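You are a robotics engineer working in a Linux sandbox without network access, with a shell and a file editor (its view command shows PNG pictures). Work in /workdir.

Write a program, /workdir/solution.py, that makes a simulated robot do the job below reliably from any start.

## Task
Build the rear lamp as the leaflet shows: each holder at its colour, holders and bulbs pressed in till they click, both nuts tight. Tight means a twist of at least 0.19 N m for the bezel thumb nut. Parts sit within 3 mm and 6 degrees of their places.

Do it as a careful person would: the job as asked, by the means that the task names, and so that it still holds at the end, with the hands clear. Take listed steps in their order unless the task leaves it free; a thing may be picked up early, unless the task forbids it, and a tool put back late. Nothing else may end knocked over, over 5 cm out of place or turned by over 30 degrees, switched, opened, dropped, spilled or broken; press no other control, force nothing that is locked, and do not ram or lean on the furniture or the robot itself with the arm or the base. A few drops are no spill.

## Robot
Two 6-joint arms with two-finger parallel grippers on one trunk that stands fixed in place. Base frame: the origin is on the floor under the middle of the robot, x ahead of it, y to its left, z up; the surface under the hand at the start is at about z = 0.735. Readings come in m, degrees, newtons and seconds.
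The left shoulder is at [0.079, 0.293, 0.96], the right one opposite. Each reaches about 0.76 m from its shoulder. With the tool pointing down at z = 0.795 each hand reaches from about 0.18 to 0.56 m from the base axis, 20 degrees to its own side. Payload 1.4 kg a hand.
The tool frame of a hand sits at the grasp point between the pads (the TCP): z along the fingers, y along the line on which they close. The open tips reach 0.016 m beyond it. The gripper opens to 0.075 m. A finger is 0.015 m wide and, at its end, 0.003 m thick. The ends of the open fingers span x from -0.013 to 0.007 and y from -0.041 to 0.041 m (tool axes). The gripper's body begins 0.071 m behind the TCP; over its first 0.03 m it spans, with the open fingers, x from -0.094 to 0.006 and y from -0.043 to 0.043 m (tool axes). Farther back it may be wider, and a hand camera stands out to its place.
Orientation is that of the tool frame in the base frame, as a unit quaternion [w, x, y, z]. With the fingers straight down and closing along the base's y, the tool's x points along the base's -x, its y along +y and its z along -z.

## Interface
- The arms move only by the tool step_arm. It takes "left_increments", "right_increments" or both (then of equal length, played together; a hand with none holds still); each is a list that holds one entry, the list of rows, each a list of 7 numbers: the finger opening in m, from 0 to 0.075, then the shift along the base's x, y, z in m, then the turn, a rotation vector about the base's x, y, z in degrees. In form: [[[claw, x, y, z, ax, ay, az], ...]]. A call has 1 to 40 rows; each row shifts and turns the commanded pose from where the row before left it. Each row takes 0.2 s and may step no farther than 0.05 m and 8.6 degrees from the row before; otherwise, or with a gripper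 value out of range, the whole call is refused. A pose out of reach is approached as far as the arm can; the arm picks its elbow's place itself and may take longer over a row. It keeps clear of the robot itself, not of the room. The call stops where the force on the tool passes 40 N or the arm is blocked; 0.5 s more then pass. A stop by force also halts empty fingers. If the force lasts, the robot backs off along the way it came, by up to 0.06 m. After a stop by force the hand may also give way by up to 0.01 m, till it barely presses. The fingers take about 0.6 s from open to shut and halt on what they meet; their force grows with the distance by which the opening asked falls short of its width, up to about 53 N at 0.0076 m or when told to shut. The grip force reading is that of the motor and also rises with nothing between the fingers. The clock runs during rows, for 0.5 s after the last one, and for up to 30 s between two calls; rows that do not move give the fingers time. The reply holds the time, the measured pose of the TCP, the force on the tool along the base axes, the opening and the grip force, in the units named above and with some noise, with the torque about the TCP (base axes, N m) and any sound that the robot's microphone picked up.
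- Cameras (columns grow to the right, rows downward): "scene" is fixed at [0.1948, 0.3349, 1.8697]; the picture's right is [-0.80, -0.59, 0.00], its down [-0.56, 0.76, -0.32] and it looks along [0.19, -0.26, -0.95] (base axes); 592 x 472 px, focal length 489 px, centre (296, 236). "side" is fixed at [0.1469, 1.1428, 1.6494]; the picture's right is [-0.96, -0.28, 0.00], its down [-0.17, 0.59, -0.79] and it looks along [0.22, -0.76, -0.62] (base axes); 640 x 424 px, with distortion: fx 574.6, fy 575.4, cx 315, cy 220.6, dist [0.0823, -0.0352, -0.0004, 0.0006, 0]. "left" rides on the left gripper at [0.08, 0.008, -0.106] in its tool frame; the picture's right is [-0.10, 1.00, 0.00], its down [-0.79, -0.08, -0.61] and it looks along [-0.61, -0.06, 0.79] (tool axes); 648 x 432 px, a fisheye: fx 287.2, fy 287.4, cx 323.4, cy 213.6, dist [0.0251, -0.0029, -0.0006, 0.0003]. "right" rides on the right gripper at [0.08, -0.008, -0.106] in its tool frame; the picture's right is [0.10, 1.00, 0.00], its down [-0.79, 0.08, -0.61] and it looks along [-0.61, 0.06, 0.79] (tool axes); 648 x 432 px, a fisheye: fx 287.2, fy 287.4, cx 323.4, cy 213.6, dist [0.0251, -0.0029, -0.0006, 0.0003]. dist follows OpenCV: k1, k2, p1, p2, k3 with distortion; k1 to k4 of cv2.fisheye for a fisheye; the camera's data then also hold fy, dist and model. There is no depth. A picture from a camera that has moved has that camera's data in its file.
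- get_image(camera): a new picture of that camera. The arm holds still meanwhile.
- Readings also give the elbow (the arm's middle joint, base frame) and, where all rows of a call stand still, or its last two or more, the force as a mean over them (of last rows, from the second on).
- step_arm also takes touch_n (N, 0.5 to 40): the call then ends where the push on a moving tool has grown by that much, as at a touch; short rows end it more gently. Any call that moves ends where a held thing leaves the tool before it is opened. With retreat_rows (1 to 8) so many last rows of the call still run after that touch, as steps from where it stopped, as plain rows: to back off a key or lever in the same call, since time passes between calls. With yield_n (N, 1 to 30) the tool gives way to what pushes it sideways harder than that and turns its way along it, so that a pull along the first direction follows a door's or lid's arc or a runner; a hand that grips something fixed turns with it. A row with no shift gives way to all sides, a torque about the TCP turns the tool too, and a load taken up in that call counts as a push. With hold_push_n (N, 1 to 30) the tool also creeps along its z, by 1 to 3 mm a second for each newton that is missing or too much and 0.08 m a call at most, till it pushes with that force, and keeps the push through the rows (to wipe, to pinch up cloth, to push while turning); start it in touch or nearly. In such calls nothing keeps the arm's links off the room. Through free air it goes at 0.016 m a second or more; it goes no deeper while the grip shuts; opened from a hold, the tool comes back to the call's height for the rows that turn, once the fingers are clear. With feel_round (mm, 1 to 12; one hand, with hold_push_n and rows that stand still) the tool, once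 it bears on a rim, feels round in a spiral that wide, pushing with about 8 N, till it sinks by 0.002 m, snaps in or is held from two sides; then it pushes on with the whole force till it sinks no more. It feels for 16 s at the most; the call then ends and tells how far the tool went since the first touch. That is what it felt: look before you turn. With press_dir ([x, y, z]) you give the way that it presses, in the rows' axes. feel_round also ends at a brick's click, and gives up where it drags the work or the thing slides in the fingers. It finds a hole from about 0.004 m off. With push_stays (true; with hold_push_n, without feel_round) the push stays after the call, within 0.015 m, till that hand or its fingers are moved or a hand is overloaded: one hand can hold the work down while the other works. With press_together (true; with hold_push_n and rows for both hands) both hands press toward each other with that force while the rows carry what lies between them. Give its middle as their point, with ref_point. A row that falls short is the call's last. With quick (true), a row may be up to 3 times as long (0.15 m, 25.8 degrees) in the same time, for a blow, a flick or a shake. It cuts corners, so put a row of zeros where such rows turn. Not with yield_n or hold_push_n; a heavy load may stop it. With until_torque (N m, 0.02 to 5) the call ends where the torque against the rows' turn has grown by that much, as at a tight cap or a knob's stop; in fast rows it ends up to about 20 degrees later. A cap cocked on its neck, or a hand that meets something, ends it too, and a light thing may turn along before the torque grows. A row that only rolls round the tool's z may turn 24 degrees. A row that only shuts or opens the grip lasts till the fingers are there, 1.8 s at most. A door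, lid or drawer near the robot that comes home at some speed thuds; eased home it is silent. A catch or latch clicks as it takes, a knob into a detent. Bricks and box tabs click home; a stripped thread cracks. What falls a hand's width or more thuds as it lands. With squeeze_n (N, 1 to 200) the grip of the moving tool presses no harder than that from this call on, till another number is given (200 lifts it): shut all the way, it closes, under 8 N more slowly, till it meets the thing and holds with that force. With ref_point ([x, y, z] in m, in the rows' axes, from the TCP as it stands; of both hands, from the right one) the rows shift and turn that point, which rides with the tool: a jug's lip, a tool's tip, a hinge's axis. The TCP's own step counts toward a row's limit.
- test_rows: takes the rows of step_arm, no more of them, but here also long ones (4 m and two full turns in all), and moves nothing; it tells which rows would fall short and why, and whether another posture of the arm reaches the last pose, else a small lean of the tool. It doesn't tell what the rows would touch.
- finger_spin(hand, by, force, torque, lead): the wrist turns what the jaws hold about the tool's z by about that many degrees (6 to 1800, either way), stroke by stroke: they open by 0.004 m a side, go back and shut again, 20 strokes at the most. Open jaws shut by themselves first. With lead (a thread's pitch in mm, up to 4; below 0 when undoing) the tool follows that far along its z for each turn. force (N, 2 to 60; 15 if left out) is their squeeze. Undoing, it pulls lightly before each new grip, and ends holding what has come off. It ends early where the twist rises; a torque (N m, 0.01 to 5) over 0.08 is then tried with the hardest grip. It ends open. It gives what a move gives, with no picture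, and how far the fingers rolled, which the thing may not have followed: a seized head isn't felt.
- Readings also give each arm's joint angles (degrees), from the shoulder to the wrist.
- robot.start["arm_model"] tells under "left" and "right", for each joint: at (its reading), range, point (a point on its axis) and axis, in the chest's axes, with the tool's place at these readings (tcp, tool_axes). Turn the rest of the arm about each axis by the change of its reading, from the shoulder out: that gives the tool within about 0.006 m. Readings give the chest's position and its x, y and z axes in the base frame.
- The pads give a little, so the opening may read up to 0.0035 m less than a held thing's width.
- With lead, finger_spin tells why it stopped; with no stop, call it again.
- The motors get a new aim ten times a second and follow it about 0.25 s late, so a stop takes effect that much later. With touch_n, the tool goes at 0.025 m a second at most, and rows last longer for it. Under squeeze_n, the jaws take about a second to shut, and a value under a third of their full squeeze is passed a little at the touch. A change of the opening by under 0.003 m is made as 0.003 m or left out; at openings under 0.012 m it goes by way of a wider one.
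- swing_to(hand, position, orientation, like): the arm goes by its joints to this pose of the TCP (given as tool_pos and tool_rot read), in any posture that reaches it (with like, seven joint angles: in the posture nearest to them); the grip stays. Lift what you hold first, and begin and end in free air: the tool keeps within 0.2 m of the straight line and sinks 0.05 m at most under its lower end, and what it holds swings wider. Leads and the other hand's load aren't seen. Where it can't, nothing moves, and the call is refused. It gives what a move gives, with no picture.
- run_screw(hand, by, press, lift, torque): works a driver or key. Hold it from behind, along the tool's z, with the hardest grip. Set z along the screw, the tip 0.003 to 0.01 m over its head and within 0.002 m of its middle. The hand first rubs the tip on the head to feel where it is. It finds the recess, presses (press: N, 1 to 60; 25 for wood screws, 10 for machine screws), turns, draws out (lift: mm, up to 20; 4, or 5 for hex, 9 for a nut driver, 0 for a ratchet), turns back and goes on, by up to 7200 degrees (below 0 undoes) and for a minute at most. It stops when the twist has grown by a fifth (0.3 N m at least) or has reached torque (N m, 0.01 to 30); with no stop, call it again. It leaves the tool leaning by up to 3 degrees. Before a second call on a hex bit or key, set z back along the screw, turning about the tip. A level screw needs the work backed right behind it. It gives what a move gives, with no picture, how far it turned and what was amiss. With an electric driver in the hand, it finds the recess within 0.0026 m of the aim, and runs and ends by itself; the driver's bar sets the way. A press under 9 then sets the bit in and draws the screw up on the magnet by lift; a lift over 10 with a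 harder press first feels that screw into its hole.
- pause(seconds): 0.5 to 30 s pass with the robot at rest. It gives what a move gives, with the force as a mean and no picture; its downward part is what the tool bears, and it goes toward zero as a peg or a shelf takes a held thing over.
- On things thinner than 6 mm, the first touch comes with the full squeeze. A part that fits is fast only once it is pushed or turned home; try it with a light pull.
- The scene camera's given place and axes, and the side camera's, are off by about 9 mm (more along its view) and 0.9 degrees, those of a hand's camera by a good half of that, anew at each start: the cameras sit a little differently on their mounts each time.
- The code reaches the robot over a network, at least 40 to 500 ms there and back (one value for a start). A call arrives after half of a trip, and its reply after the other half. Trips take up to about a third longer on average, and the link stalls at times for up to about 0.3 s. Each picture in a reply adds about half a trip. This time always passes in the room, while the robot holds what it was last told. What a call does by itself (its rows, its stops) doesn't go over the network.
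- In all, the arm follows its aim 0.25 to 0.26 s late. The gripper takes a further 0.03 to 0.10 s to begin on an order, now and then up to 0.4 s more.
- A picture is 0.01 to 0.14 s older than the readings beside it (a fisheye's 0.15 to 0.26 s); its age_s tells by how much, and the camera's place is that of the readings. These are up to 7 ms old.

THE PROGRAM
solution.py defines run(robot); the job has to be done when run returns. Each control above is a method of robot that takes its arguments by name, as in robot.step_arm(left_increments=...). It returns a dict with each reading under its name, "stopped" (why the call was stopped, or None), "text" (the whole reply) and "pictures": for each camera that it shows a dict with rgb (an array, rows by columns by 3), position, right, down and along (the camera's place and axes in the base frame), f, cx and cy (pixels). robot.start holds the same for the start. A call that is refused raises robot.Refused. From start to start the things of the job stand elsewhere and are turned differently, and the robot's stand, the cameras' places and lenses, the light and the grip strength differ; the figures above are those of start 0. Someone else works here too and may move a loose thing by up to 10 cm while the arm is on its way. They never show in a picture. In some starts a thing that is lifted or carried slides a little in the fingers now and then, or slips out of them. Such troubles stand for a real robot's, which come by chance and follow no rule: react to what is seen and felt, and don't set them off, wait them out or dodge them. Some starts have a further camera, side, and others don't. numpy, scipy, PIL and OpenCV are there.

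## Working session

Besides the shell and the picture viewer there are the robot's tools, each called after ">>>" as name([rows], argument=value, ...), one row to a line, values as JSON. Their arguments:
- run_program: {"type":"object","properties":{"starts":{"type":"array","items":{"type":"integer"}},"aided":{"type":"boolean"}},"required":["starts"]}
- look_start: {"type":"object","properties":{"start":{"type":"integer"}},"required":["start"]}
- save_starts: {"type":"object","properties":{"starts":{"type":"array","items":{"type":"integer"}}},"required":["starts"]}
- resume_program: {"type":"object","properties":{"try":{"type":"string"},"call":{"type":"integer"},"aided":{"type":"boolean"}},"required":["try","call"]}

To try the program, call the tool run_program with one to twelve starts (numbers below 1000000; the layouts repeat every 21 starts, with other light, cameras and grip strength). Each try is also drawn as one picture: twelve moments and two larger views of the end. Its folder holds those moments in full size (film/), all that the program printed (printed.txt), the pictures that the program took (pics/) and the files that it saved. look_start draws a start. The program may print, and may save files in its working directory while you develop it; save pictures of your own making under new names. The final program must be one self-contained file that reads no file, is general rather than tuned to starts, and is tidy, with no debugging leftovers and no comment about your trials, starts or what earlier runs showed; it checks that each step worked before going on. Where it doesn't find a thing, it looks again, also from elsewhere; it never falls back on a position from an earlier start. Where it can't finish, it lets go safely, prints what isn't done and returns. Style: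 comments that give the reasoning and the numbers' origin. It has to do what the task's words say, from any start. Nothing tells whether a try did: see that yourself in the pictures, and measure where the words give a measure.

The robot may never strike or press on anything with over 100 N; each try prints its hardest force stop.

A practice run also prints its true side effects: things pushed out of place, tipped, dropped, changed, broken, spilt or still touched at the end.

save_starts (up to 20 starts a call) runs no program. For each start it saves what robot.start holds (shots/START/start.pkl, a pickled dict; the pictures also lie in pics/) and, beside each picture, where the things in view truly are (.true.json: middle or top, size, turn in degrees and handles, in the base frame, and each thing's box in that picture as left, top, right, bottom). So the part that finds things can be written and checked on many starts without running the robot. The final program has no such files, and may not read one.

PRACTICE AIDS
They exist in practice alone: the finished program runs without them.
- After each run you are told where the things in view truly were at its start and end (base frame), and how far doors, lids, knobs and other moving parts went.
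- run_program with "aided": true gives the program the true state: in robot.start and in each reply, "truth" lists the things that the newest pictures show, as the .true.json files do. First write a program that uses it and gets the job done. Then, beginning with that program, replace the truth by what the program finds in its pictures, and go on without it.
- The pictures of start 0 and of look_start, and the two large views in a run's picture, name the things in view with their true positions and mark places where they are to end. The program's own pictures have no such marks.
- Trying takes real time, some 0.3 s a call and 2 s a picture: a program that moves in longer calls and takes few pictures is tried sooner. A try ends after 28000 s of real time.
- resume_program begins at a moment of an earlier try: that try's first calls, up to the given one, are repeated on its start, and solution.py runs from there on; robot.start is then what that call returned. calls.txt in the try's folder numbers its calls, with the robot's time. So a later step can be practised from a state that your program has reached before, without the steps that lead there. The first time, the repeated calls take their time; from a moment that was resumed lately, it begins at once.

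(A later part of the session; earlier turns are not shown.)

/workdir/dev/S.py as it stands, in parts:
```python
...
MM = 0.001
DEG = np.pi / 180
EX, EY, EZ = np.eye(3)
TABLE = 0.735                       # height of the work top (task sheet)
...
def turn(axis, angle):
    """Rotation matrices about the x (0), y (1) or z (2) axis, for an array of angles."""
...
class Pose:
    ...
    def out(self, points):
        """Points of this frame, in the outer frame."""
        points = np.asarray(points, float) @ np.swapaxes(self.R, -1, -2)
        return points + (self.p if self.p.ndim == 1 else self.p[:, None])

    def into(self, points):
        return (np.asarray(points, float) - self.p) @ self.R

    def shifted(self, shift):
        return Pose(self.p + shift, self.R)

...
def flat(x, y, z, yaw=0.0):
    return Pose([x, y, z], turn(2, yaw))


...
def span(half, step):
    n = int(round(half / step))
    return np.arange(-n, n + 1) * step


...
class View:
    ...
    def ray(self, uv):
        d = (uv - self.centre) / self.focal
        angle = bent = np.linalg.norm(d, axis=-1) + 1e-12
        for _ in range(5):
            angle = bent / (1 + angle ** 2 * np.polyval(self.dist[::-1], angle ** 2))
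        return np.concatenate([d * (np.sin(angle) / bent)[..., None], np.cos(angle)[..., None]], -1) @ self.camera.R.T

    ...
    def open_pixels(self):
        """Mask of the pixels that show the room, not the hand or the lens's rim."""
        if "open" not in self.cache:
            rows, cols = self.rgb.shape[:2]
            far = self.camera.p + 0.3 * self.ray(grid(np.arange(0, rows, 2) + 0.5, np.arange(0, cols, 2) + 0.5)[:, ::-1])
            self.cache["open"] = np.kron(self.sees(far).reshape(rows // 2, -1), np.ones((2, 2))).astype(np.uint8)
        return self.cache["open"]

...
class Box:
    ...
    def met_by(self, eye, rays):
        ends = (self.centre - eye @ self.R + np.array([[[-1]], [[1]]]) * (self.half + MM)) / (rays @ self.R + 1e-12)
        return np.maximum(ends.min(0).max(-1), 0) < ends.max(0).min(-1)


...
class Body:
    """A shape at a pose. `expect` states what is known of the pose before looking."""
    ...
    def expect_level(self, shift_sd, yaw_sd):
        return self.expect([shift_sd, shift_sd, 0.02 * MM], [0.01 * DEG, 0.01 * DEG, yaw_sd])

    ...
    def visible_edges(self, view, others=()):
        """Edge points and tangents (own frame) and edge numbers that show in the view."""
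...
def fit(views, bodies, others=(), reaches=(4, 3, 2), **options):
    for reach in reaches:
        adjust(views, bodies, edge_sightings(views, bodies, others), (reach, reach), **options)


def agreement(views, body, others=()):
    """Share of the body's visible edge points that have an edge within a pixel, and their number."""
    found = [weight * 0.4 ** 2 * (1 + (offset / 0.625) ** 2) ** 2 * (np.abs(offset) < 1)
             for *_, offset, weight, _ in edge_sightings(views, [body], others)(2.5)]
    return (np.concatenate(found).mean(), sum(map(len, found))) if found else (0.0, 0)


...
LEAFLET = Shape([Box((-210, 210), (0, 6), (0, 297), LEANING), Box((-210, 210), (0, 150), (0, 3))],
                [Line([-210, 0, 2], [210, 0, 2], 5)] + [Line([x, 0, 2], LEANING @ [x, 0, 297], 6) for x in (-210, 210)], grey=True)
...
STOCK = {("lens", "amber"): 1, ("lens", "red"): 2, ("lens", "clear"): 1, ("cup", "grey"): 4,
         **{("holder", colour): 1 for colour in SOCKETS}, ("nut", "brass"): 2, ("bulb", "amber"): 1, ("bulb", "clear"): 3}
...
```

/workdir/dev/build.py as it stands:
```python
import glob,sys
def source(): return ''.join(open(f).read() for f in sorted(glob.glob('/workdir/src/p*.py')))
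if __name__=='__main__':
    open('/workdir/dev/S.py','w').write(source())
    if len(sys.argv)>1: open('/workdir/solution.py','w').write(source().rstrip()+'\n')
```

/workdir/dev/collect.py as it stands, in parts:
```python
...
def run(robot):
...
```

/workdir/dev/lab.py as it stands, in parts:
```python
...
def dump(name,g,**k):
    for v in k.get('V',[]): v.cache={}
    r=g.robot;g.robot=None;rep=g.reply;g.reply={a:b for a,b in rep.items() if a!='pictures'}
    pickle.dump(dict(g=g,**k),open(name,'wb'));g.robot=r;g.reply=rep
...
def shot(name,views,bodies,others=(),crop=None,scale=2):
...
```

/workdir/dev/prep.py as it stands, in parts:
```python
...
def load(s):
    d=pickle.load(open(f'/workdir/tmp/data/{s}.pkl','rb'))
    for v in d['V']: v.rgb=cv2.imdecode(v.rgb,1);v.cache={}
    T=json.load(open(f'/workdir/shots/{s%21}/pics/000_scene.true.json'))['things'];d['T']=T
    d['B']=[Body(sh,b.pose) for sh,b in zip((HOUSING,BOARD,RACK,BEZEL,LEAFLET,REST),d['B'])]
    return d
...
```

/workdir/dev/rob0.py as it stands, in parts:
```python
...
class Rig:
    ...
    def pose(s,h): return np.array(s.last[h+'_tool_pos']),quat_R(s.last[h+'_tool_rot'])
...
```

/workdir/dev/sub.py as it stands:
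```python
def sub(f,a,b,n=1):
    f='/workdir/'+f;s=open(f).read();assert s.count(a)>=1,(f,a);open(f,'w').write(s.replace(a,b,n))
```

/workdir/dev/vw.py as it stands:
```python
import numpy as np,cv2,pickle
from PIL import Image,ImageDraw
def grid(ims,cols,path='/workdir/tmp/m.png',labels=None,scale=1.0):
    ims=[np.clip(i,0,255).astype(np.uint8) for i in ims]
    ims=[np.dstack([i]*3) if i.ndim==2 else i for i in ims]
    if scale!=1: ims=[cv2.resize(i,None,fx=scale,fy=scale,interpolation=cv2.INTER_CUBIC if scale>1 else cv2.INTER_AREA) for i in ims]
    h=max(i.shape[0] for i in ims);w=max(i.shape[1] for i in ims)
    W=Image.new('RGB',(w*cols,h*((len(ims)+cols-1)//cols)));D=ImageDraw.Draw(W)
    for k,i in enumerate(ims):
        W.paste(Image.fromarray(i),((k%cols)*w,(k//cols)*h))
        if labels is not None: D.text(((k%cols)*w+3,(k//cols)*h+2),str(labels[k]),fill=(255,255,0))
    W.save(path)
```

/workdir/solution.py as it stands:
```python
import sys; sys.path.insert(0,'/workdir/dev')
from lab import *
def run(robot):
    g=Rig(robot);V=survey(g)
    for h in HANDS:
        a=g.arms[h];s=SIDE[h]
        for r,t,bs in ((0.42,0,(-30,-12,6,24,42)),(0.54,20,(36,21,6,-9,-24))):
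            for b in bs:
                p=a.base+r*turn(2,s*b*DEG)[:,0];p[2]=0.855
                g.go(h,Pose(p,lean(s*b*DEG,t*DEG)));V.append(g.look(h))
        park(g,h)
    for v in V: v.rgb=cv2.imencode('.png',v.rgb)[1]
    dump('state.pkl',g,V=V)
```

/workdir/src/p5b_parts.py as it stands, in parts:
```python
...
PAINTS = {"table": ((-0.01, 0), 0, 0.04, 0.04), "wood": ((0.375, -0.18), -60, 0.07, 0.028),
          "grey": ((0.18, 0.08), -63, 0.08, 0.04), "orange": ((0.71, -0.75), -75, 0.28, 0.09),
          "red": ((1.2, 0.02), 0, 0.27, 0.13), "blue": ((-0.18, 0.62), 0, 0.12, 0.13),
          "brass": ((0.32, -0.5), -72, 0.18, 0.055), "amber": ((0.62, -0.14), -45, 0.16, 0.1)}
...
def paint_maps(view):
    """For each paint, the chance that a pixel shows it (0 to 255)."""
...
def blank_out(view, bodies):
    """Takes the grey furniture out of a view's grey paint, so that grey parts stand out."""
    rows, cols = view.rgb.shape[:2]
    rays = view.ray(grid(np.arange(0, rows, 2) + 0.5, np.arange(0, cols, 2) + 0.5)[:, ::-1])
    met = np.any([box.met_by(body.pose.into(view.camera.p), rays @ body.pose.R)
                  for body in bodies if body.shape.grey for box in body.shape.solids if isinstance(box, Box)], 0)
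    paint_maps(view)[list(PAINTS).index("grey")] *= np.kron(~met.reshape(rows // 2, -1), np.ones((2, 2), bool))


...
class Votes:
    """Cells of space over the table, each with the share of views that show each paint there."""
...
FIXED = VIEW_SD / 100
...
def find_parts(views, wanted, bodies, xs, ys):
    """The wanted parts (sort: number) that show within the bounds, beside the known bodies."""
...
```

>>> run_program(starts=[117,118,119,120,121,122,123,124,125,126])

```text
start 117: the program ran to its end; ended at 158 s after 116 calls; force stops 0; side effects: none; picture: runs/011_start117/film.png
truly, at the start (base frame, m): rear lamp housing middle [0.483, 0.057, 0.771], turned -87.0 degrees; reflector cup middle [0.496, 0.544, 0.757], turned 180.0 degrees; amber lens middle [0.577, 0.445, 0.763], turned -113.0 degrees; reflector cup middle [0.496, 0.468, 0.757], turned 180.0 degrees; red lens middle [0.649, 0.314, 0.759], turned 89.0 degrees; reflector cup middle [0.496, 0.392, 0.757], turned 180.0 degrees; red lens middle [0.623, 0.579, 0.759], turned 128.0 degrees; reflector cup middle [0.57, 0.329, 0.757], turned -98.0 degrees; clear lens middle [0.707, 0.421, 0.754], turned 15.0 degrees; lamp bezel middle [0.62, 0.052, 0.761], turned -90.0 degrees; orange bulb holder middle [0.483, -0.186, 0.76], turned 0.0 degrees; amber flasher bulb middle [0.535, -0.262, 0.768], turned 0.0 degrees; red bulb holder middle [0.434, -0.328, 0.746], turned -178.0 degrees; clear signal bulb middle [0.578, -0.468, 0.749], turned 138.0 degrees; blue bulb holder middle [0.421, -0.419, 0.746], turned -157.0 degrees; clear signal bulb middle [0.511, -0.372, 0.768], turned 110.0 degrees
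truly, at the end (base frame, m): rear lamp housing middle [0.483, 0.057, 0.771], turned -87.0 degrees; reflector cup middle [0.496, 0.544, 0.757], turned 180.0 degrees; amber lens middle [0.577, 0.445, 0.763], turned -113.0 degrees; reflector cup middle [0.496, 0.468, 0.757], turned 180.0 degrees; red lens middle [0.649, 0.314, 0.759], turned 89.0 degrees; reflector cup middle [0.496, 0.392, 0.757], turned 180.0 degrees; red lens middle [0.623, 0.579, 0.759], turned 128.0 degrees; reflector cup middle [0.57, 0.329, 0.757], turned -98.0 degrees; clear lens middle [0.707, 0.421, 0.754], turned 15.0 degrees; lamp bezel middle [0.62, 0.052, 0.761], turned -90.0 degrees; orange bulb holder middle [0.483, -0.186, 0.76], turned 0.0 degrees; amber flasher bulb middle [0.535, -0.262, 0.768], turned 0.0 degrees; red bulb holder middle [0.434, -0.328, 0.746], turned -178.0 degrees; clear signal bulb middle [0.578, -0.468, 0.749], turned 138.0 degrees; blue bulb holder middle [0.421, -0.419, 0.746], turned -157.0 degrees; clear signal bulb middle [0.511, -0.372, 0.768], turned 110.0 degrees

start 118: the program ran to its end; ended at 163 s after 116 calls; force stops 0; side effects: none; picture: runs/011_start118/film.png
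truly, at the start (base frame, m): rear lamp housing middle [0.511, 0.08, 0.771], turned -88.0 degrees; reflector cup middle [0.487, 0.586, 0.756], turned -88.0 degrees; amber lens middle [0.584, 0.468, 0.763], turned -180.0 degrees; reflector cup middle [0.504, 0.504, 0.757], turned -114.0 degrees; red lens middle [0.677, 0.423, 0.754], turned -106.0 degrees; reflector cup middle [0.496, 0.392, 0.757], turned 180.0 degrees; red lens middle [0.582, 0.598, 0.76], turned 1.0 degrees; reflector cup middle [0.496, 0.316, 0.757], turned 180.0 degrees; clear lens middle [0.584, 0.392, 0.763], turned -180.0 degrees; lamp bezel middle [0.631, 0.093, 0.761], turned -87.0 degrees; orange bulb holder middle [0.468, -0.123, 0.746], turned 56.0 degrees; amber flasher bulb middle [0.564, -0.292, 0.754], turned 157.0 degrees; red bulb holder middle [0.43, -0.304, 0.747], turned -128.0 degrees; clear signal bulb middle [0.509, -0.462, 0.749], turned 19.0 degrees; blue bulb holder middle [0.386, -0.413, 0.747], turned -22.0 degrees; clear signal bulb middle [0.571, -0.371, 0.754], turned 2.0 degrees
truly, at the end (base frame, m): rear lamp housing middle [0.511, 0.08, 0.771], turned -88.0 degrees; reflector cup middle [0.487, 0.586, 0.756], turned -88.0 degrees; amber lens middle [0.584, 0.468, 0.763], turned -180.0 degrees; reflector cup middle [0.504, 0.504, 0.757], turned -114.0 degrees; red lens middle [0.677, 0.423, 0.754], turned -106.0 degrees; reflector cup middle [0.496, 0.392, 0.757], turned 180.0 degrees; red lens middle [0.582, 0.598, 0.76], turned 1.0 degrees; reflector cup middle [0.496, 0.316, 0.757], turned 180.0 degrees; clear lens middle [0.584, 0.392, 0.763], turned -180.0 degrees; lamp bezel middle [0.631, 0.093, 0.761], turned -87.0 degrees; orange bulb holder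 middle [0.468, -0.123, 0.746], turned 56.0 degrees; amber flasher bulb middle [0.564, -0.292, 0.754], turned 157.0 degrees; red bulb holder middle [0.43, -0.304, 0.747], turned -128.0 degrees; clear signal bulb middle [0.509, -0.462, 0.749], turned 19.0 degrees; blue bulb holder middle [0.386, -0.413, 0.747], turned -22.0 degrees; clear signal bulb middle [0.571, -0.371, 0.754], turned 2.0 degrees

start 119: the program ran to its end; ended at 158 s after 116 calls; force stops 0; side effects: none; picture: runs/011_start119/film.png
truly, at the start (base frame, m): rear lamp housing middle [0.45, 0.065, 0.771], turned -90.0 degrees; reflector cup middle [0.457, 0.549, 0.757], turned 58.0 degrees; amber lens middle [0.534, 0.468, 0.763], turned -180.0 degrees; reflector cup middle [0.446, 0.468, 0.757], turned -180.0 degrees; red lens middle [0.597, 0.303, 0.759], turned -15.0 degrees; reflector cup middle [0.41, 0.393, 0.757], turned 32.0 degrees; red lens middle [0.579, 0.585, 0.759], turned -101.0 degrees; reflector cup middle [0.412, 0.308, 0.757], turned -60.0 degrees; clear lens middle [0.693, 0.402, 0.754], turned 73.0 degrees; lamp bezel middle [0.594, 0.049, 0.761], turned -88.0 degrees; orange bulb holder middle [0.433, -0.186, 0.76], turned 0.0 degrees; amber flasher bulb middle [0.528, -0.286, 0.754], turned -95.0 degrees; red bulb holder middle [0.433, -0.338, 0.76], turned 0.0 degrees; clear signal bulb middle [0.553, -0.467, 0.749], turned 148.0 degrees; blue bulb holder middle [0.412, -0.483, 0.746], turned 176.0 degrees; clear signal bulb middle [0.485, -0.338, 0.768], turned 0.0 degrees
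truly, at the end (base frame, m): rear lamp housing middle [0.45, 0.065, 0.771], turned -90.0 degrees; reflector cup middle [0.457, 0.549, 0.757], turned 58.0 degrees; amber lens middle [0.534, 0.468, 0.763], turned -180.0 degrees; reflector cup middle [0.446, 0.468, 0.757], turned -180.0 degrees; red lens middle [0.597, 0.303, 0.759], turned -15.0 degrees; reflector cup middle [0.41, 0.393, 0.757], turned 32.0 degrees; red lens middle [0.579, 0.585, 0.759], turned -101.0 degrees; reflector cup middle [0.412, 0.308, 0.757], turned -60.0 degrees; clear lens middle [0.693, 0.402, 0.754], turned 73.0 degrees; lamp bezel middle [0.594, 0.049, 0.761], turned -88.0 degrees; orange bulb holder middle [0.433, -0.186, 0.76], turned 0.0 degrees; amber flasher bulb middle [0.528, -0.286, 0.754], turned -95.0 degrees; red bulb holder middle [0.433, -0.338, 0.76], turned 0.0 degrees; clear signal bulb middle [0.553, -0.467, 0.749], turned 148.0 degrees; blue bulb holder middle [0.412, -0.483, 0.746], turned 176.0 degrees; clear signal bulb middle [0.485, -0.338, 0.768], turned 0.0 degrees

start 120: the program ran to its end; ended at 155 s after 116 calls; force stops 0; side effects: none; picture: runs/011_start120/film.png
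truly, at the start (base frame, m): rear lamp housing middle [0.45, 0.015, 0.771], turned -90.0 degrees; reflector cup middle [0.398, 0.527, 0.754], turned 78.0 degrees; amber lens middle [0.534, 0.418, 0.763], turned 180.0 degrees; reflector cup middle [0.479, 0.526, 0.757], turned -83.0 degrees; red lens middle [0.582, 0.246, 0.76], turned -91.0 degrees; reflector cup middle [0.422, 0.339, 0.757], turned -150.0 degrees; red lens middle [0.56, 0.496, 0.763], turned 170.0 degrees; reflector cup middle [0.638, 0.358, 0.748], turned 41.0 degrees; clear lens middle [0.466, 0.244, 0.763], turned 102.0 degrees; lamp bezel middle [0.594, -0.006, 0.761], turned -90.0 degrees; orange bulb holder middle [0.43, -0.186, 0.749], turned 133.0 degrees; amber flasher bulb middle [0.516, -0.3, 0.754], turned -5.0 degrees; red bulb holder middle [0.354, -0.439, 0.747], turned 38.0 degrees; clear signal bulb middle [0.516, -0.473, 0.754], turned 151.0 degrees; blue bulb holder middle [0.433, -0.464, 0.76], turned 0.0 degrees; clear signal bulb middle [0.458, -0.423, 0.768], turned -172.0 degrees
truly, at the end (base frame, m): rear lamp housing middle [0.45, 0.015, 0.771], turned -90.0 degrees; reflector cup middle [0.398, 0.527, 0.754], turned 78.0 degrees; amber lens middle [0.534, 0.418, 0.763], turned 180.0 degrees; reflector cup middle [0.479, 0.526, 0.757], turned -83.0 degrees; red lens middle [0.582, 0.246, 0.76], turned -91.0 degrees; reflector cup middle [0.422, 0.339, 0.757], turned -150.0 degrees; red lens middle [0.56, 0.496, 0.763], turned 170.0 degrees; reflector cup middle [0.638, 0.358, 0.748], turned 41.0 degrees; clear lens middle [0.466, 0.244, 0.763], turned 102.0 degrees; lamp bezel middle [0.594, -0.006, 0.761], turned -90.0 degrees; orange bulb holder middle [0.43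, -0.186, 0.749], turned 133.0 degrees; amber flasher bulb middle [0.516, -0.3, 0.754], turned -5.0 degrees; red bulb holder middle [0.354, -0.439, 0.747], turned 38.0 degrees; clear signal bulb middle [0.516, -0.473, 0.754], turned 151.0 degrees; blue bulb holder middle [0.433, -0.464, 0.76], turned 0.0 degrees; clear signal bulb middle [0.458, -0.423, 0.768], turned -172.0 degrees

start 121: the program ran to its end; ended at 166 s after 116 calls; force stops 0; side effects: none; picture: runs/011_start121/film.png
truly, at the start (base frame, m): rear lamp housing middle [0.466, 0.013, 0.771], turned -94.0 degrees; reflector cup middle [0.455, 0.496, 0.757], turned -22.0 degrees; amber lens middle [0.584, 0.418, 0.763], turned -180.0 degrees; reflector cup middle [0.496, 0.418, 0.757], turned 180.0 degrees; red lens middle [0.567, 0.244, 0.763], turned 94.0 degrees; reflector cup middle [0.681, 0.328, 0.748], turned 125.0 degrees; red lens middle [0.606, 0.543, 0.76], turned 68.0 degrees; reflector cup middle [0.496, 0.266, 0.757], turned -180.0 degrees; clear lens middle [0.584, 0.342, 0.763], turned -180.0 degrees; lamp bezel middle [0.614, 0.001, 0.761], turned -93.0 degrees; orange bulb holder middle [0.458, -0.208, 0.755], turned -20.0 degrees; amber flasher bulb middle [0.564, -0.344, 0.754], turned 167.0 degrees; red bulb holder middle [0.437, -0.368, 0.747], turned 167.0 degrees; clear signal bulb middle [0.568, -0.482, 0.754], turned 136.0 degrees; blue bulb holder middle [0.442, -0.482, 0.749], turned 154.0 degrees; clear signal bulb middle [0.564, -0.407, 0.754], turned 23.0 degrees
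truly, at the end (base frame, m): rear lamp housing middle [0.466, 0.013, 0.771], turned -94.0 degrees; reflector cup middle [0.455, 0.496, 0.757], turned -22.0 degrees; amber lens middle [0.584, 0.418, 0.763], turned -180.0 degrees; reflector cup middle [0.496, 0.418, 0.757], turned 180.0 degrees; red lens middle [0.567, 0.244, 0.763], turned 94.0 degrees; reflector cup middle [0.681, 0.328, 0.748], turned 125.0 degrees; red lens middle [0.606, 0.543, 0.76], turned 68.0 degrees; reflector cup middle [0.496, 0.266, 0.757], turned -180.0 degrees; clear lens middle [0.584, 0.342, 0.763], turned -180.0 degrees; lamp bezel middle [0.614, 0.001, 0.761], turned -93.0 degrees; orange bulb holder middle [0.458, -0.208, 0.755], turned -20.0 degrees; amber flasher bulb middle [0.564, -0.344, 0.754], turned 167.0 degrees; red bulb holder middle [0.437, -0.368, 0.747], turned 167.0 degrees; clear signal bulb middle [0.568, -0.482, 0.754], turned 136.0 degrees; blue bulb holder middle [0.442, -0.482, 0.749], turned 154.0 degrees; clear signal bulb middle [0.564, -0.407, 0.754], turned 23.0 degrees

start 122: the program ran to its end; ended at 186 s after 116 calls; force stops 0; side effects: none; picture: runs/011_start122/film.png
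truly, at the start (base frame, m): rear lamp housing middle [0.47, 0.052, 0.771], turned -84.0 degrees; reflector cup middle [0.496, 0.544, 0.757], turned -180.0 degrees; amber lens middle [0.574, 0.455, 0.763], turned 22.0 degrees; reflector cup middle [0.496, 0.468, 0.757], turned 180.0 degrees; red lens middle [0.617, 0.34, 0.763], turned 12.0 degrees; reflector cup middle [0.461, 0.402, 0.757], turned -90.0 degrees; red lens middle [0.584, 0.544, 0.763], turned 180.0 degrees; reflector cup middle [0.461, 0.293, 0.757], turned -40.0 degrees; clear lens middle [0.725, 0.301, 0.754], turned 82.0 degrees; lamp bezel middle [0.615, 0.054, 0.761], turned -89.0 degrees; orange bulb holder middle [0.483, -0.186, 0.76], turned 0.0 degrees; amber flasher bulb middle [0.574, -0.255, 0.754], turned -166.0 degrees; red bulb holder middle [0.483, -0.338, 0.76], turned 0.0 degrees; clear signal bulb middle [0.504, -0.458, 0.75], turned -5.0 degrees; blue bulb holder middle [0.392, -0.418, 0.747], turned -37.0 degrees; clear signal bulb middle [0.535, -0.338, 0.768], turned 0.0 degrees
truly, at the end (base frame, m): rear lamp housing middle [0.47, 0.052, 0.771], turned -84.0 degrees; reflector cup middle [0.496, 0.544, 0.757], turned -180.0 degrees; amber lens middle [0.574, 0.455, 0.763], turned 22.0 degrees; reflector cup middle [0.496, 0.468, 0.757], turned 180.0 degrees; red lens middle [0.617, 0.34, 0.763], turned 12.0 degrees; reflector cup middle [0.461, 0.402, 0.757], turned -90.0 degrees; red lens middle [0.584, 0.544, 0.763], turned 180.0 degrees; reflector cup middle [0.461, 0.293, 0.757], turned -40.0 degrees; clear lens middle [0.725, 0.301, 0.754], turned 82.0 degrees; lamp bezel middle [0.615, 0.054, 0.761], turned -89.0 degrees; orange bulb holder middle [0.483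, -0.186, 0.76], turned 0.0 degrees; amber flasher bulb middle [0.574, -0.255, 0.754], turned -166.0 degrees; red bulb holder middle [0.483, -0.338, 0.76], turned 0.0 degrees; clear signal bulb middle [0.504, -0.458, 0.75], turned -5.0 degrees; blue bulb holder middle [0.392, -0.418, 0.747], turned -37.0 degrees; clear signal bulb middle [0.535, -0.338, 0.768], turned 0.0 degrees

start 123: the program ran to its end; ended at 164 s after 116 calls; force stops 0; side effects: none; picture: runs/011_start123/film.png
truly, at the start (base frame, m): rear lamp housing middle [0.465, 0.133, 0.771], turned -92.0 degrees; reflector cup middle [0.421, 0.625, 0.757], turned 91.0 degrees; amber lens middle [0.529, 0.523, 0.763], turned -178.0 degrees; reflector cup middle [0.412, 0.517, 0.757], turned -136.0 degrees; red lens middle [0.534, 0.371, 0.763], turned -178.0 degrees; reflector cup middle [0.443, 0.444, 0.757], turned -178.0 degrees; red lens middle [0.549, 0.643, 0.76], turned -52.0 degrees; reflector cup middle [0.446, 0.368, 0.757], turned -178.0 degrees; clear lens middle [0.667, 0.431, 0.754], turned -19.0 degrees; lamp bezel middle [0.584, 0.099, 0.761], turned -88.0 degrees; orange bulb holder middle [0.439, -0.089, 0.749], turned 22.0 degrees; amber flasher bulb middle [0.485, -0.212, 0.768], turned 0.0 degrees; red bulb holder middle [0.378, -0.322, 0.747], turned 138.0 degrees; clear signal bulb middle [0.485, -0.364, 0.768], turned 0.0 degrees; blue bulb holder middle [0.389, -0.384, 0.747], turned -176.0 degrees; clear signal bulb middle [0.485, -0.288, 0.768], turned 0.0 degrees
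truly, at the end (base frame, m): rear lamp housing middle [0.465, 0.133, 0.771], turned -92.0 degrees; reflector cup middle [0.421, 0.625, 0.757], turned 91.0 degrees; amber lens middle [0.529, 0.523, 0.763], turned -178.0 degrees; reflector cup middle [0.412, 0.517, 0.757], turned -136.0 degrees; red lens middle [0.534, 0.371, 0.763], turned -178.0 degrees; reflector cup middle [0.443, 0.444, 0.757], turned -178.0 degrees; red lens middle [0.549, 0.643, 0.76], turned -52.0 degrees; reflector cup middle [0.446, 0.368, 0.757], turned -178.0 degrees; clear lens middle [0.667, 0.431, 0.754], turned -19.0 degrees; lamp bezel middle [0.584, 0.099, 0.761], turned -88.0 degrees; orange bulb holder middle [0.439, -0.089, 0.749], turned 22.0 degrees; amber flasher bulb middle [0.485, -0.212, 0.768], turned 0.0 degrees; red bulb holder middle [0.378, -0.322, 0.747], turned 138.0 degrees; clear signal bulb middle [0.485, -0.364, 0.768], turned 0.0 degrees; blue bulb holder middle [0.389, -0.384, 0.747], turned -176.0 degrees; clear signal bulb middle [0.485, -0.288, 0.768], turned 0.0 degrees

start 124: the program ran to its end; ended at 176 s after 116 calls; force stops 0; side effects: none; picture: runs/011_start124/film.png
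truly, at the start (base frame, m): rear lamp housing middle [0.455, -0.037, 0.771], turned -92.0 degrees; reflector cup middle [0.417, 0.452, 0.757], turned 48.0 degrees; amber lens middle [0.529, 0.369, 0.763], turned 179.0 degrees; reflector cup middle [0.441, 0.371, 0.757], turned 179.0 degrees; red lens middle [0.521, 0.243, 0.763], turned -150.0 degrees; reflector cup middle [0.409, 0.293, 0.757], turned -31.0 degrees; red lens middle [0.511, 0.461, 0.763], turned 65.0 degrees; reflector cup middle [0.437, 0.219, 0.757], turned 179.0 degrees; clear lens middle [0.646, 0.292, 0.754], turned -130.0 degrees; lamp bezel middle [0.577, -0.022, 0.761], turned -84.0 degrees; orange bulb holder middle [0.433, -0.286, 0.76], turned 0.0 degrees; amber flasher bulb middle [0.517, -0.356, 0.754], turned 151.0 degrees; red bulb holder middle [0.375, -0.491, 0.747], turned -132.0 degrees; clear signal bulb middle [0.559, -0.57, 0.745], turned 148.0 degrees; blue bulb holder middle [0.384, -0.575, 0.747], turned -115.0 degrees; clear signal bulb middle [0.485, -0.438, 0.768], turned 0.0 degrees
truly, at the end (base frame, m): rear lamp housing middle [0.455, -0.037, 0.771], turned -92.0 degrees; reflector cup middle [0.417, 0.452, 0.757], turned 48.0 degrees; amber lens middle [0.529, 0.369, 0.763], turned 179.0 degrees; reflector cup middle [0.441, 0.371, 0.757], turned 179.0 degrees; red lens middle [0.521, 0.243, 0.763], turned -150.0 degrees; reflector cup middle [0.409, 0.293, 0.757], turned -31.0 degrees; red lens middle [0.511, 0.461, 0.763], turned 65.0 degrees; reflector cup middle [0.437, 0.219, 0.757], turned 179.0 degrees; clear lens middle [0.646, 0.292, 0.754], turned -130.0 degrees; lamp bezel middle [0.577, -0.022, 0.761], turned -84.0 degrees; orange bulb holder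 middle [0.433, -0.286, 0.76], turned 0.0 degrees; amber flasher bulb middle [0.517, -0.356, 0.754], turned 151.0 degrees; red bulb holder middle [0.375, -0.491, 0.747], turned -132.0 degrees; clear signal bulb middle [0.559, -0.57, 0.745], turned 148.0 degrees; blue bulb holder middle [0.384, -0.575, 0.747], turned -115.0 degrees; clear signal bulb middle [0.485, -0.438, 0.768], turned 0.0 degrees

start 125: the program ran to its end; ended at 167 s after 116 calls; force stops 0; side effects: none; picture: runs/011_start125/film.png
truly, at the start (base frame, m): rear lamp housing middle [0.488, 0.06, 0.771], turned -87.0 degrees; reflector cup middle [0.438, 0.589, 0.753], turned 66.0 degrees; amber lens middle [0.622, 0.476, 0.763], turned 51.0 degrees; reflector cup middle [0.465, 0.485, 0.757], turned 28.0 degrees; red lens middle [0.664, 0.333, 0.754], turned -18.0 degrees; reflector cup middle [0.496, 0.392, 0.757], turned -180.0 degrees; red lens middle [0.546, 0.598, 0.76], turned 48.0 degrees; reflector cup middle [0.496, 0.316, 0.757], turned -180.0 degrees; clear lens middle [0.572, 0.35, 0.763], turned 75.0 degrees; lamp bezel middle [0.614, 0.1, 0.761], turned -88.0 degrees; orange bulb holder middle [0.488, -0.185, 0.76], turned -1.0 degrees; amber flasher bulb middle [0.538, -0.263, 0.768], turned -1.0 degrees; red bulb holder middle [0.484, -0.337, 0.76], turned -1.0 degrees; clear signal bulb middle [0.61, -0.502, 0.745], turned -12.0 degrees; blue bulb holder middle [0.437, -0.403, 0.747], turned 143.0 degrees; clear signal bulb middle [0.536, -0.339, 0.768], turned -1.0 degrees
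truly, at the end (base frame, m): rear lamp housing middle [0.488, 0.06, 0.771], turned -87.0 degrees; reflector cup middle [0.438, 0.589, 0.753], turned 66.0 degrees; amber lens middle [0.622, 0.476, 0.763], turned 51.0 degrees; reflector cup middle [0.465, 0.485, 0.757], turned 28.0 degrees; red lens middle [0.664, 0.333, 0.754], turned -18.0 degrees; reflector cup middle [0.496, 0.392, 0.757], turned -180.0 degrees; red lens middle [0.546, 0.598, 0.76], turned 48.0 degrees; reflector cup middle [0.496, 0.316, 0.757], turned -180.0 degrees; clear lens middle [0.572, 0.35, 0.763], turned 75.0 degrees; lamp bezel middle [0.614, 0.1, 0.761], turned -88.0 degrees; orange bulb holder middle [0.488, -0.185, 0.76], turned -1.0 degrees; amber flasher bulb middle [0.538, -0.263, 0.768], turned -1.0 degrees; red bulb holder middle [0.484, -0.337, 0.76], turned -1.0 degrees; clear signal bulb middle [0.61, -0.502, 0.745], turned -12.0 degrees; blue bulb holder middle [0.437, -0.403, 0.747], turned 143.0 degrees; clear signal bulb middle [0.536, -0.339, 0.768], turned -1.0 degrees

start 126: the program ran to its end; ended at 155 s after 116 calls; force stops 0; side effects: none; picture: runs/011_start126/film.png
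truly, at the start (base frame, m): rear lamp housing middle [0.45, 0.015, 0.771], turned -90.0 degrees; reflector cup middle [0.471, 0.544, 0.754], turned 21.0 degrees; amber lens middle [0.534, 0.418, 0.763], turned 180.0 degrees; reflector cup middle [0.446, 0.418, 0.757], turned 180.0 degrees; red lens middle [0.692, 0.311, 0.754], turned -146.0 degrees; reflector cup middle [0.446, 0.342, 0.757], turned 180.0 degrees; red lens middle [0.557, 0.512, 0.763], turned 13.0 degrees; reflector cup middle [0.461, 0.243, 0.757], turned 166.0 degrees; clear lens middle [0.567, 0.234, 0.76], turned -2.0 degrees; lamp bezel middle [0.578, -0.002, 0.761], turned -83.0 degrees; orange bulb holder middle [0.418, -0.185, 0.746], turned 106.0 degrees; amber flasher bulb middle [0.485, -0.312, 0.768], turned 0.0 degrees; red bulb holder middle [0.369, -0.411, 0.747], turned 31.0 degrees; clear signal bulb middle [0.522, -0.447, 0.754], turned -36.0 degrees; blue bulb holder middle [0.423, -0.556, 0.747], turned 107.0 degrees; clear signal bulb middle [0.459, -0.383, 0.768], turned 142.0 degrees
truly, at the end (base frame, m): rear lamp housing middle [0.45, 0.015, 0.771], turned -90.0 degrees; reflector cup middle [0.471, 0.544, 0.754], turned 21.0 degrees; amber lens middle [0.534, 0.418, 0.763], turned 180.0 degrees; reflector cup middle [0.446, 0.418, 0.757], turned 180.0 degrees; red lens middle [0.692, 0.311, 0.754], turned -146.0 degrees; reflector cup middle [0.446, 0.342, 0.757], turned 180.0 degrees; red lens middle [0.557, 0.512, 0.763], turned 13.0 degrees; reflector cup middle [0.461, 0.243, 0.757], turned 166.0 degrees; clear lens middle [0.567, 0.234, 0.76], turned -2.0 degrees; lamp bezel middle [0.578, -0.002, 0.761], turned -83.0 degrees; orange bulb holder middle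 [0.418, -0.185, 0.746], turned 106.0 degrees; amber flasher bulb middle [0.485, -0.312, 0.768], turned 0.0 degrees; red bulb holder middle [0.369, -0.411, 0.747], turned 31.0 degrees; clear signal bulb middle [0.522, -0.447, 0.754], turned -36.0 degrees; blue bulb holder middle [0.423, -0.556, 0.747], turned 107.0 degrees; clear signal bulb middle [0.459, -0.383, 0.768], turned 142.0 degrees
```

```bash
cd /workdir && python3 dev/build.py && cd dev && time python3 prep.py 011; du -sh ../runs; df -h /workdir | tail -1
```

```text
117 21 res [0.41 0.64 0.33 0.1  0.08 0.09] [0.89, 0.78, 0.74, 0.87, 0.91, 0.44] dH [-6.34  2.86] dZ [-5.97  3.33]
118 21 res [0.53 0.49 0.4  0.07 0.08 0.12] [0.8, 0.72, 0.74, 0.72, 0.37, 0.43] dH [-0.91  7.83] dZ [-0.47  9.13]
119 21 res [0.42 0.68 0.39 0.06 0.12 0.11] [0.77, 0.59, 0.79, 0.74, 0.87, 0.39] dH [ 0.13 -1.88] dZ [ 0.11 -2.9 ]
120 20 res [0.44 0.54 0.31 0.06 0.08 0.09] [0.87, 0.61, 0.84, 0.82, 0.82, 0.44] dH [ 2.65 -2.1 ] dZ [ 2.41 -3.03]
121 20 res [0.82 0.75 0.69 0.11 0.11 0.14] [0.8, 0.65, 0.61, 0.73, 0.88, 0.36] dH [-11.84  -3.9 ] dZ [-11.39  -5.79]
122 20 res [0.61 0.61 0.31 0.06 0.08 0.1 ] [0.87, 0.72, 0.67, 0.82, 0.83, 0.45] dH [-3.45  6.94] dZ [-2.87  9.16]
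123 20 res [0.71 0.76 0.68 0.11 0.12 0.14] [0.8, 0.6, 0.69, 0.69, 0.89, 0.48] dH [ 5.72 -4.35] dZ [ 5.33 -5.95]
124 20 res [0.48 0.56 0.3  0.09 0.09 0.1 ] [0.86, 0.7, 0.74, 0.77, 0.94, 0.4] dH [-5.29  2.38] dZ [-4.79  3.51]
125 20 res [0.58 0.53 0.24 0.06 0.06 0.09] [0.86, 0.82, 0.65, 0.85, 0.85, 0.33] dH [ 3.34 -2.09] dZ [ 3.34 -1.98]
126 20 res [0.58 0.63 0.39 0.09 0.1  0.09] [0.79, 0.57, 0.86, 0.74, 0.78, 0.4] dH [-11.21   0.03] dZ [-10.72   0.08]
1.3G	../runs
/dev/vda        252G  4.0G   78G   5% /
real	3m30.276s
user	4m8.355s
sys	0m2.859s
```

```bash
cd /workdir/dev && cat > v1.py <<'E'
from prep import *
import vw
ims=[]
for s in range(106,127):
    d=pickle.load(open(f'/workdir/tmp/data/{s}.pkl','rb'));B=d['B']
    print(s,'L',B[4].pose.p[:2]*1000,round(B[4].pose.yaw/DEG),'rel',(B[4].pose.p-B[3].pose.p)[:2]*1000,'Z',round(B[3].pose.yaw/DEG),'H',round(B[0].pose.yaw/DEG),'board',B[1].pose.p[:2]*1000,round(B[1].pose.yaw/DEG),'rack',B[2].pose.p[:2]*1000,round(B[2].pose.yaw/DEG))
for s in (106,118):
    d=load(s);V=d['V'];L=d['B'][4]
    U=sorted(V,key=lambda v:-len(L.visible_edges(v)[0]))[:2]
    ims+=shot(None,U,[L],scale=1)
vw.grid(ims,2)
E
python3 v1.py
```

```text
106 L [723.26 191.86] -87 rel [ 92.2 141.7] Z -88 H -90 board [533.92 427.68] -90 rack [ 529.52 -301.62] -90
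107 L [ 633.09 -112.63] -88 rel [ 72.89 -28.78] Z -91 H -100 board [484.   265.46] -90 rack [ 481.69 -445.39] -90
108 L [712.97 214.37] -87 rel [82.19 81.07] Z -85 H -89 board [519.18 483.37] -91 rack [ 536.62 -244.97] -89
109 L [712.43 -62.57] -84 rel [  87.9  -113.77] Z -88 H -93 board [541.3  425.72] -90 rack [ 532.89 -303.17] -92
110 L [703.93  88.76] -95 rel [130.11  37.27] Z -90 H -86 board [494.18 425.79] -90 rack [ 484.11 -303.42] -90
111 L [700.68  81.31] -89 rel [101.73  12.05] Z -88 H -91 board [531.71 424.72] -90 rack [ 521.1  -304.52] -90
112 L [626.33  13.59] -89 rel [ 63.39 -98.4 ] Z -90 H -92 board [483.28 476.53] -90 rack [ 477.47 -252.64] -90
113 L [687.07  25.  ] -95 rel [88.51 47.94] Z -90 H 98 board [488.56 334.86] -89 rack [ 503.66 -397.4 ] -85
114 L [699.95  74.03] -88 rel [93.66  9.87] Z -89 H -86 board [545.41 435.57] -89 rack [ 532.65 -286.08] -87
115 L [ 727.86 -108.5 ] -89 rel [  94.19 -111.34] Z -82 H -88 board [537.8  380.05] -90 rack [ 532.8  -349.05] -90
116 L [697.16  37.  ] -84 rel [ 83.23 -28.31] Z -90 H -95 board [551.8  411.59] -89 rack [ 528.53 -299.43] -90
117 L [711.2   23.37] -99 rel [ 97.17 -31.96] Z -90 H -86 board [532.16 431.99] -90 rack [ 529.97 -297.32] -90
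118 L [700.03  45.68] -85 rel [ 69.5  -56.45] Z -86 H -87 board [533.83 437.42] -89 rack [ 540.1  -291.79] -89
119 L [668.67 109.08] -86 rel [74.56 62.98] Z -88 H -90 board [490.33 427.44] -90 rack [ 484.41 -301.78] -90
120 L [690.03  57.05] -99 rel [93.62 66.08] Z -90 H -90 board [494.41 377.2 ] -90 rack [ 485.56 -352.15] -90
121 L [700.08   1.56] -83 rel [97.47  6.35] Z -93 H -94 board [531.6  374.61] -91 rack [ 519.3  -354.54] -91
122 L [706.45 -40.51] -89 rel [  94.32 -103.67] Z -88 H -83 board [531.28 437.8 ] -89 rack [ 536.85 -291.5 ] -89
123 L [684.09  -3.09] -97 rel [ 94.76 -96.14] Z -88 H -92 board [494.5  477.84] -89 rack [ 486.43 -254.55] -91
124 L [662.63 -35.19] -85 rel [ 90.42 -16.7 ] Z -84 H -92 board [476.   333.93] -91 rack [ 482.17 -397.27] -90
125 L [751.03 126.62] -95 rel [133.68  28.6 ] Z -88 H -87 board [543.13 427.93] -90 rack [ 540.28 -302.2 ] -91
126 L [662.74 -12.19] -95 rel [ 95.46 -10.28] Z -83 H -90 board [478.08 379.61] -90 rack [ 474.11 -349.75] -90
```

View /workdir/tmp/m.png

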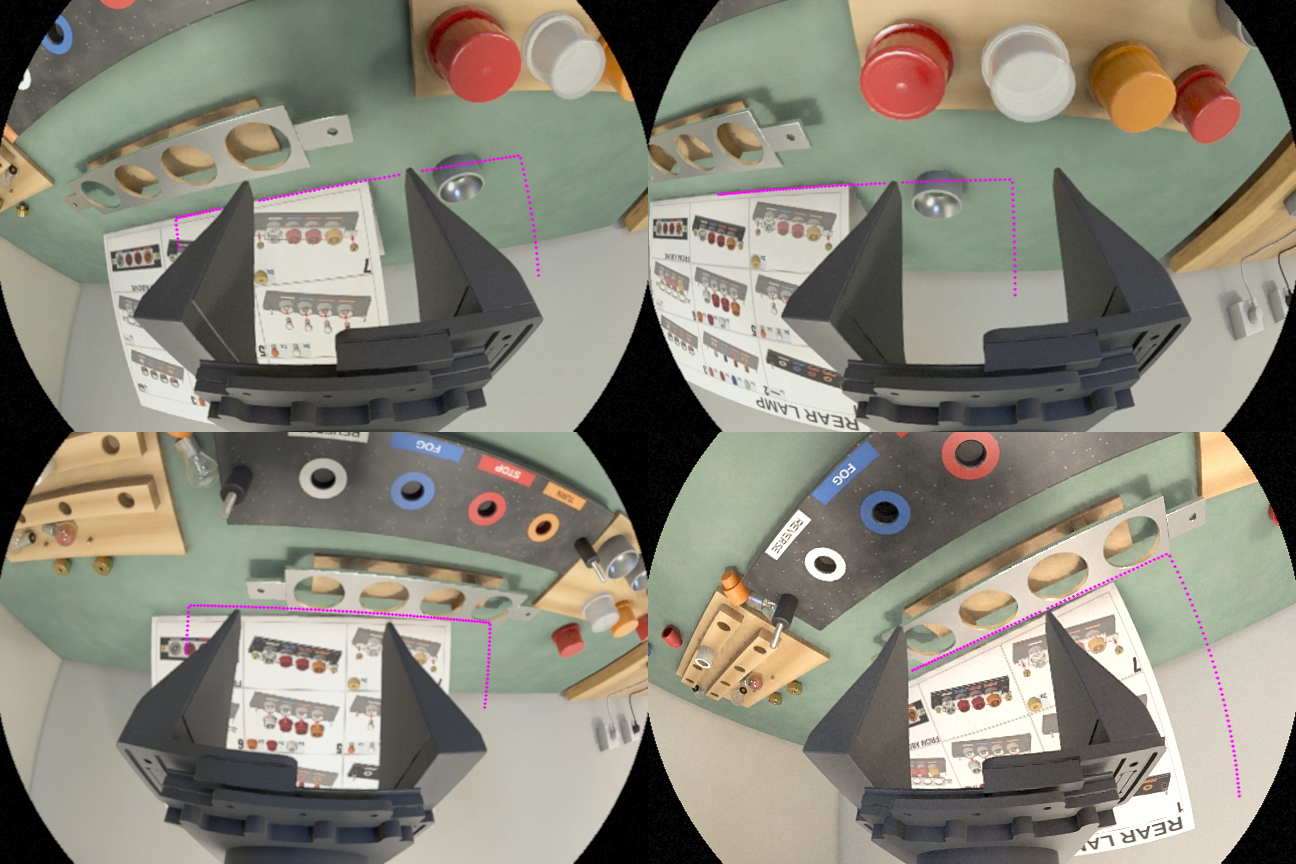

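```bash
cd /workdir/dev && cat >> ../src/p5b_parts.py <<'E'
def find_leaflet(views, bezel):
    """The leaflet stands behind the bezel, and hides a strip of the table that is as wide as itself."""
    votes = Votes(views, (bezel.pose.p[0] - 0.05, bezel.pose.p[0] + 0.26), (bezel.pose.p[1] - 0.45, bezel.pose.p[1] + 0.45))
    table, found = votes.share[0].reshape(votes.size)[..., 0], []
    cells = grid(span(0.12, Votes.CELL), span(0.26, Votes.CELL), [0]).reshape(61, -1, 3)
    for yaw in -np.pi / 2 + span(16 * DEG, 1 * DEG):
        along, behind = np.abs(cells @ turn(2, yaw)[:, 0]), cells @ turn(2, yaw)[:, 1]
        hidden = (along < 0.21) & (behind > 0) & (behind < 0.03)
        around = (along < 0.235) & (behind > -0.012) & (behind < 0.03) & ~hidden
        score = cv2.filter2D(table, -1, np.float32(around / around.sum() - 2 * hidden / hidden.sum()), borderType=cv2.BORDER_CONSTANT)
        score[:20] = score[-12:] = -1
        found.append((score.max(), flat(*votes.cells[score.argmax() * votes.size[2], :2], TABLE, yaw)))
    leaflet = Body(LEAFLET, max(found, key=lambda f: f[0])[1]).expect_level(6 * MM, 1.5 * DEG)
    fit(views[::2], [leaflet], [bezel], (8, 5, 3), view_sd=FIXED)
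    return leaflet


E
python3 build.py; cat > v2.py <<'E'
from prep import *
for s in range(106,127):
    d=load(s);V=d['V'];B=d['B'];t=time.time();tools=[v.tool for v in V]
    L=find_leaflet(V,B[3]);print(s,round(time.time()-t),(L.guess.p-L.pose.p)[:2]*1000,(L.pose.p-B[4].pose.p)[:2]*1000,(L.pose.p-B[3].pose.p)[:2]*1000,round(L.pose.yaw/DEG),np.round(agreement(V[::3],L,B[:4]),2),flush=True)
    e=pickle.load(open(f'/workdir/tmp/data/{s}.pkl','rb'));e['B'][4].pose=L.pose;pickle.dump(e,open(f'/workdir/tmp/data/{s}.pkl','wb'))
E
python3 v2.py
```

```text
106 6 [-5.94  0.11] [  -4.26 -167.81] [ 87.94 -26.11] -91 [  0.28 320.  ]
107 6 [-4.22  1.42] [-2.68  1.36] [ 70.22 -27.42] -88 [  0.47 496.  ]
108 6 [-8.4   0.46] [0.21 0.47] [82.4  81.54] -87 [  0.73 436.  ]
109 6 [-6.05  1.87] [ 0.15 -2.1 ] [  88.05 -115.87] -84 [  0.73 322.  ]
110 6 [-8.   4.2] [-0.12  0.53] [130.   37.8] -95 [  0.69 431.  ]
111 6 [-6.97  0.79] [-4.76 -6.84] [96.97  5.21] -90 [  0.26 371.  ]
112 6 [-2.77 -0.53] [-2.62  0.92] [ 60.77 -97.47] -90 [  0.49 592.  ]
113 5 [-6.48  4.66] [-0.03  5.41] [88.48 53.34] -95 [  0.78 447.  ]
114 6 [-10.12   3.35] [-1.53  0.78] [92.12 10.65] -89 [  0.72 339.  ]
115 5 [-11.49   0.06] [-0.7   1.28] [  93.49 -110.06] -89 [  0.75 250.  ]
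116 6 [-7.02  1.31] [-2.21  5.  ] [ 81.02 -23.31] -83 [  0.71 318.  ]
117 6 [-11.43  -1.96] [ 0.26 -0.08] [ 97.43 -32.04] -99 [  0.86 339.  ]
118 6 [-0.13  2.3 ] [  8.63 -63.85] [  78.13 -120.3 ] -86 [  0.29 349.  ]
119 6 [-6.96  1.67] [-1.6   5.35] [72.96 68.33] -86 [  0.59 489.  ]
120 6 [-6.99  1.07] [-0.63  2.86] [92.99 68.93] -99 [  0.75 424.  ]
121 6 [-10.39   3.06] [-1.09  0.58] [96.39  6.94] -83 [  0.77 310.  ]
122 5 [-7.38 -2.11] [-0.95  7.78] [ 93.38 -95.89] -89 [  0.81 344.  ]
123 6 [-9.32 -2.12] [0.56 0.25] [ 95.32 -95.88] -97 [  0.64 395.  ]
124 5 [-8.3   3.07] [-0.12 -0.37] [ 90.3  -17.07] -85 [  0.72 419.  ]
125 5 [-13.38  -0.29] [ -2.31 -26.3 ] [131.38   2.29] -95 [  0.78 269.  ]
126 6 [-4.44 -2.39] [-5.02  2.66] [90.44 -7.61] -96 [  0.41 438.  ]
```

```bash
cd /workdir/dev && python3 - <<'E'
from sub import sub
sub('src/p5b_parts.py','''    leaflet = Body(LEAFLET, max(found, key=lambda f: f[0])[1]).expect_level(6 * MM, 1.5 * DEG)
    fit(views[::2], [leaflet], [bezel], (8, 5, 3), view_sd=FIXED)
    return leaflet
''','''    return Body(LEAFLET, max(found, key=lambda f: f[0])[1].shifted(EX * 7 * MM))       # the cells lie 6 mm up
''')
sub('src/p5b_parts.py','''    """Takes the grey furniture out of a view's grey paint, so that grey parts stand out."""
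    rows, cols = view.rgb.shape[:2]
    rays = view.ray(grid(np.arange(0, rows, 2) + 0.5, np.arange(0, cols, 2) + 0.5)[:, ::-1])
    met = np.any([box.met_by(body.pose.into(view.camera.p), rays @ body.pose.R)
                  for body in bodies if body.shape.grey for box in body.shape.solids if isinstance(box, Box)], 0)
    paint_maps(view)[list(PAINTS).index("grey")] *= np.kron(~met.reshape(rows // 2, -1), np.ones((2, 2), bool))
''','''    """Takes the grey furniture out of a view's grey paint, so that grey parts stand out, and the
    leaflet, which has pictures of all the parts, out of the view altogether."""
    rows, cols = view.rgb.shape[:2]
    rays = view.ray(grid(np.arange(0, rows, 2) + 0.5, np.arange(0, cols, 2) + 0.5)[:, ::-1])
    for body in bodies:
        if body.shape.grey:
            met = np.any([box.met_by(body.pose.into(view.camera.p), rays @ body.pose.R)
                          for box in body.shape.solids if isinstance(box, Box)], 0)
            layer = view.open_pixels() if body.shape is LEAFLET else paint_maps(view)[list(PAINTS).index("grey")]
            layer *= np.kron(~met.reshape(rows // 2, -1), np.ones((2, 2), bool))
''')
E
python3 build.py; python3 v2.py >/dev/null; python3 -c "
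from u6 import *
import cProfile,pstats
d=load(111);find_parts.log=[]
cProfile.run('F=find_parts(d[\"V\"],STOCK,d[\"B\"],(0.28,0.8),(-0.68,0.72))','../tmp/prof')
pstats.Stats('../tmp/prof').sort_stats('cumtime').print_stats(22)" | cut -c1-150 | tail -28
```

```text
   Ordered by: cumulative time
   List reduced from 335 to 22 due to restriction <22>

   ncalls  tottime  percall  cumtime  percall filename:lineno(function)
        1    0.000    0.000   46.756   46.756 {built-in method builtins.exec}
        1    0.000    0.000   46.756   46.756 <string>:1(<module>)
        1    0.014    0.014   46.756   46.756 /workdir/dev/S.py:1125(find_parts)
       66    4.880    0.074   19.198    0.291 /workdir/dev/S.py:1063(likely_poses)
      162    0.005    0.000   17.671    0.109 /workdir/dev/S.py:1113(refine)
   332638   13.510    0.000   13.510    0.000 {method 'reduce' of 'numpy.ufunc' objects}
      162    0.006    0.000   13.015    0.080 /workdir/dev/S.py:712(fit)
    10553    0.018    0.000   10.244    0.001 /workdir/dev/S.py:630(distance)
    10553    0.119    0.000    8.887    0.001 /workdir/dev/S.py:599(distance)
      228    0.431    0.002    8.762    0.038 /workdir/dev/S.py:1055(unrest)
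      486    0.013    0.000    8.256    0.017 /workdir/dev/S.py:660(edge_sightings)
     3303    0.202    0.000    8.243    0.002 /workdir/dev/S.py:643(visible_edges)
       48    0.065    0.001    7.974    0.166 /workdir/dev/S.py:995(blank_out)
      324    0.339    0.001    7.544    0.023 /workdir/dev/S.py:674(adjust)
      239    0.969    0.004    7.533    0.032 /workdir/dev/S.py:1008(room_distance)
    29327    1.057    0.000    7.250    0.000 /workdir/dev/S.py:633(hides)
     1694    1.158    0.001    5.246    0.003 /workdir/dev/S.py:983(paint_maps)
    21820    0.018    0.000    4.202    0.000 {method 'max' of 'numpy.ndarray' objects}
     9016    1.015    0.000    3.891    0.000 /workdir/dev/S.py:474(distance)
    29422    3.718    0.000    3.718    0.000 /workdir/dev/S.py:489(distance)
```

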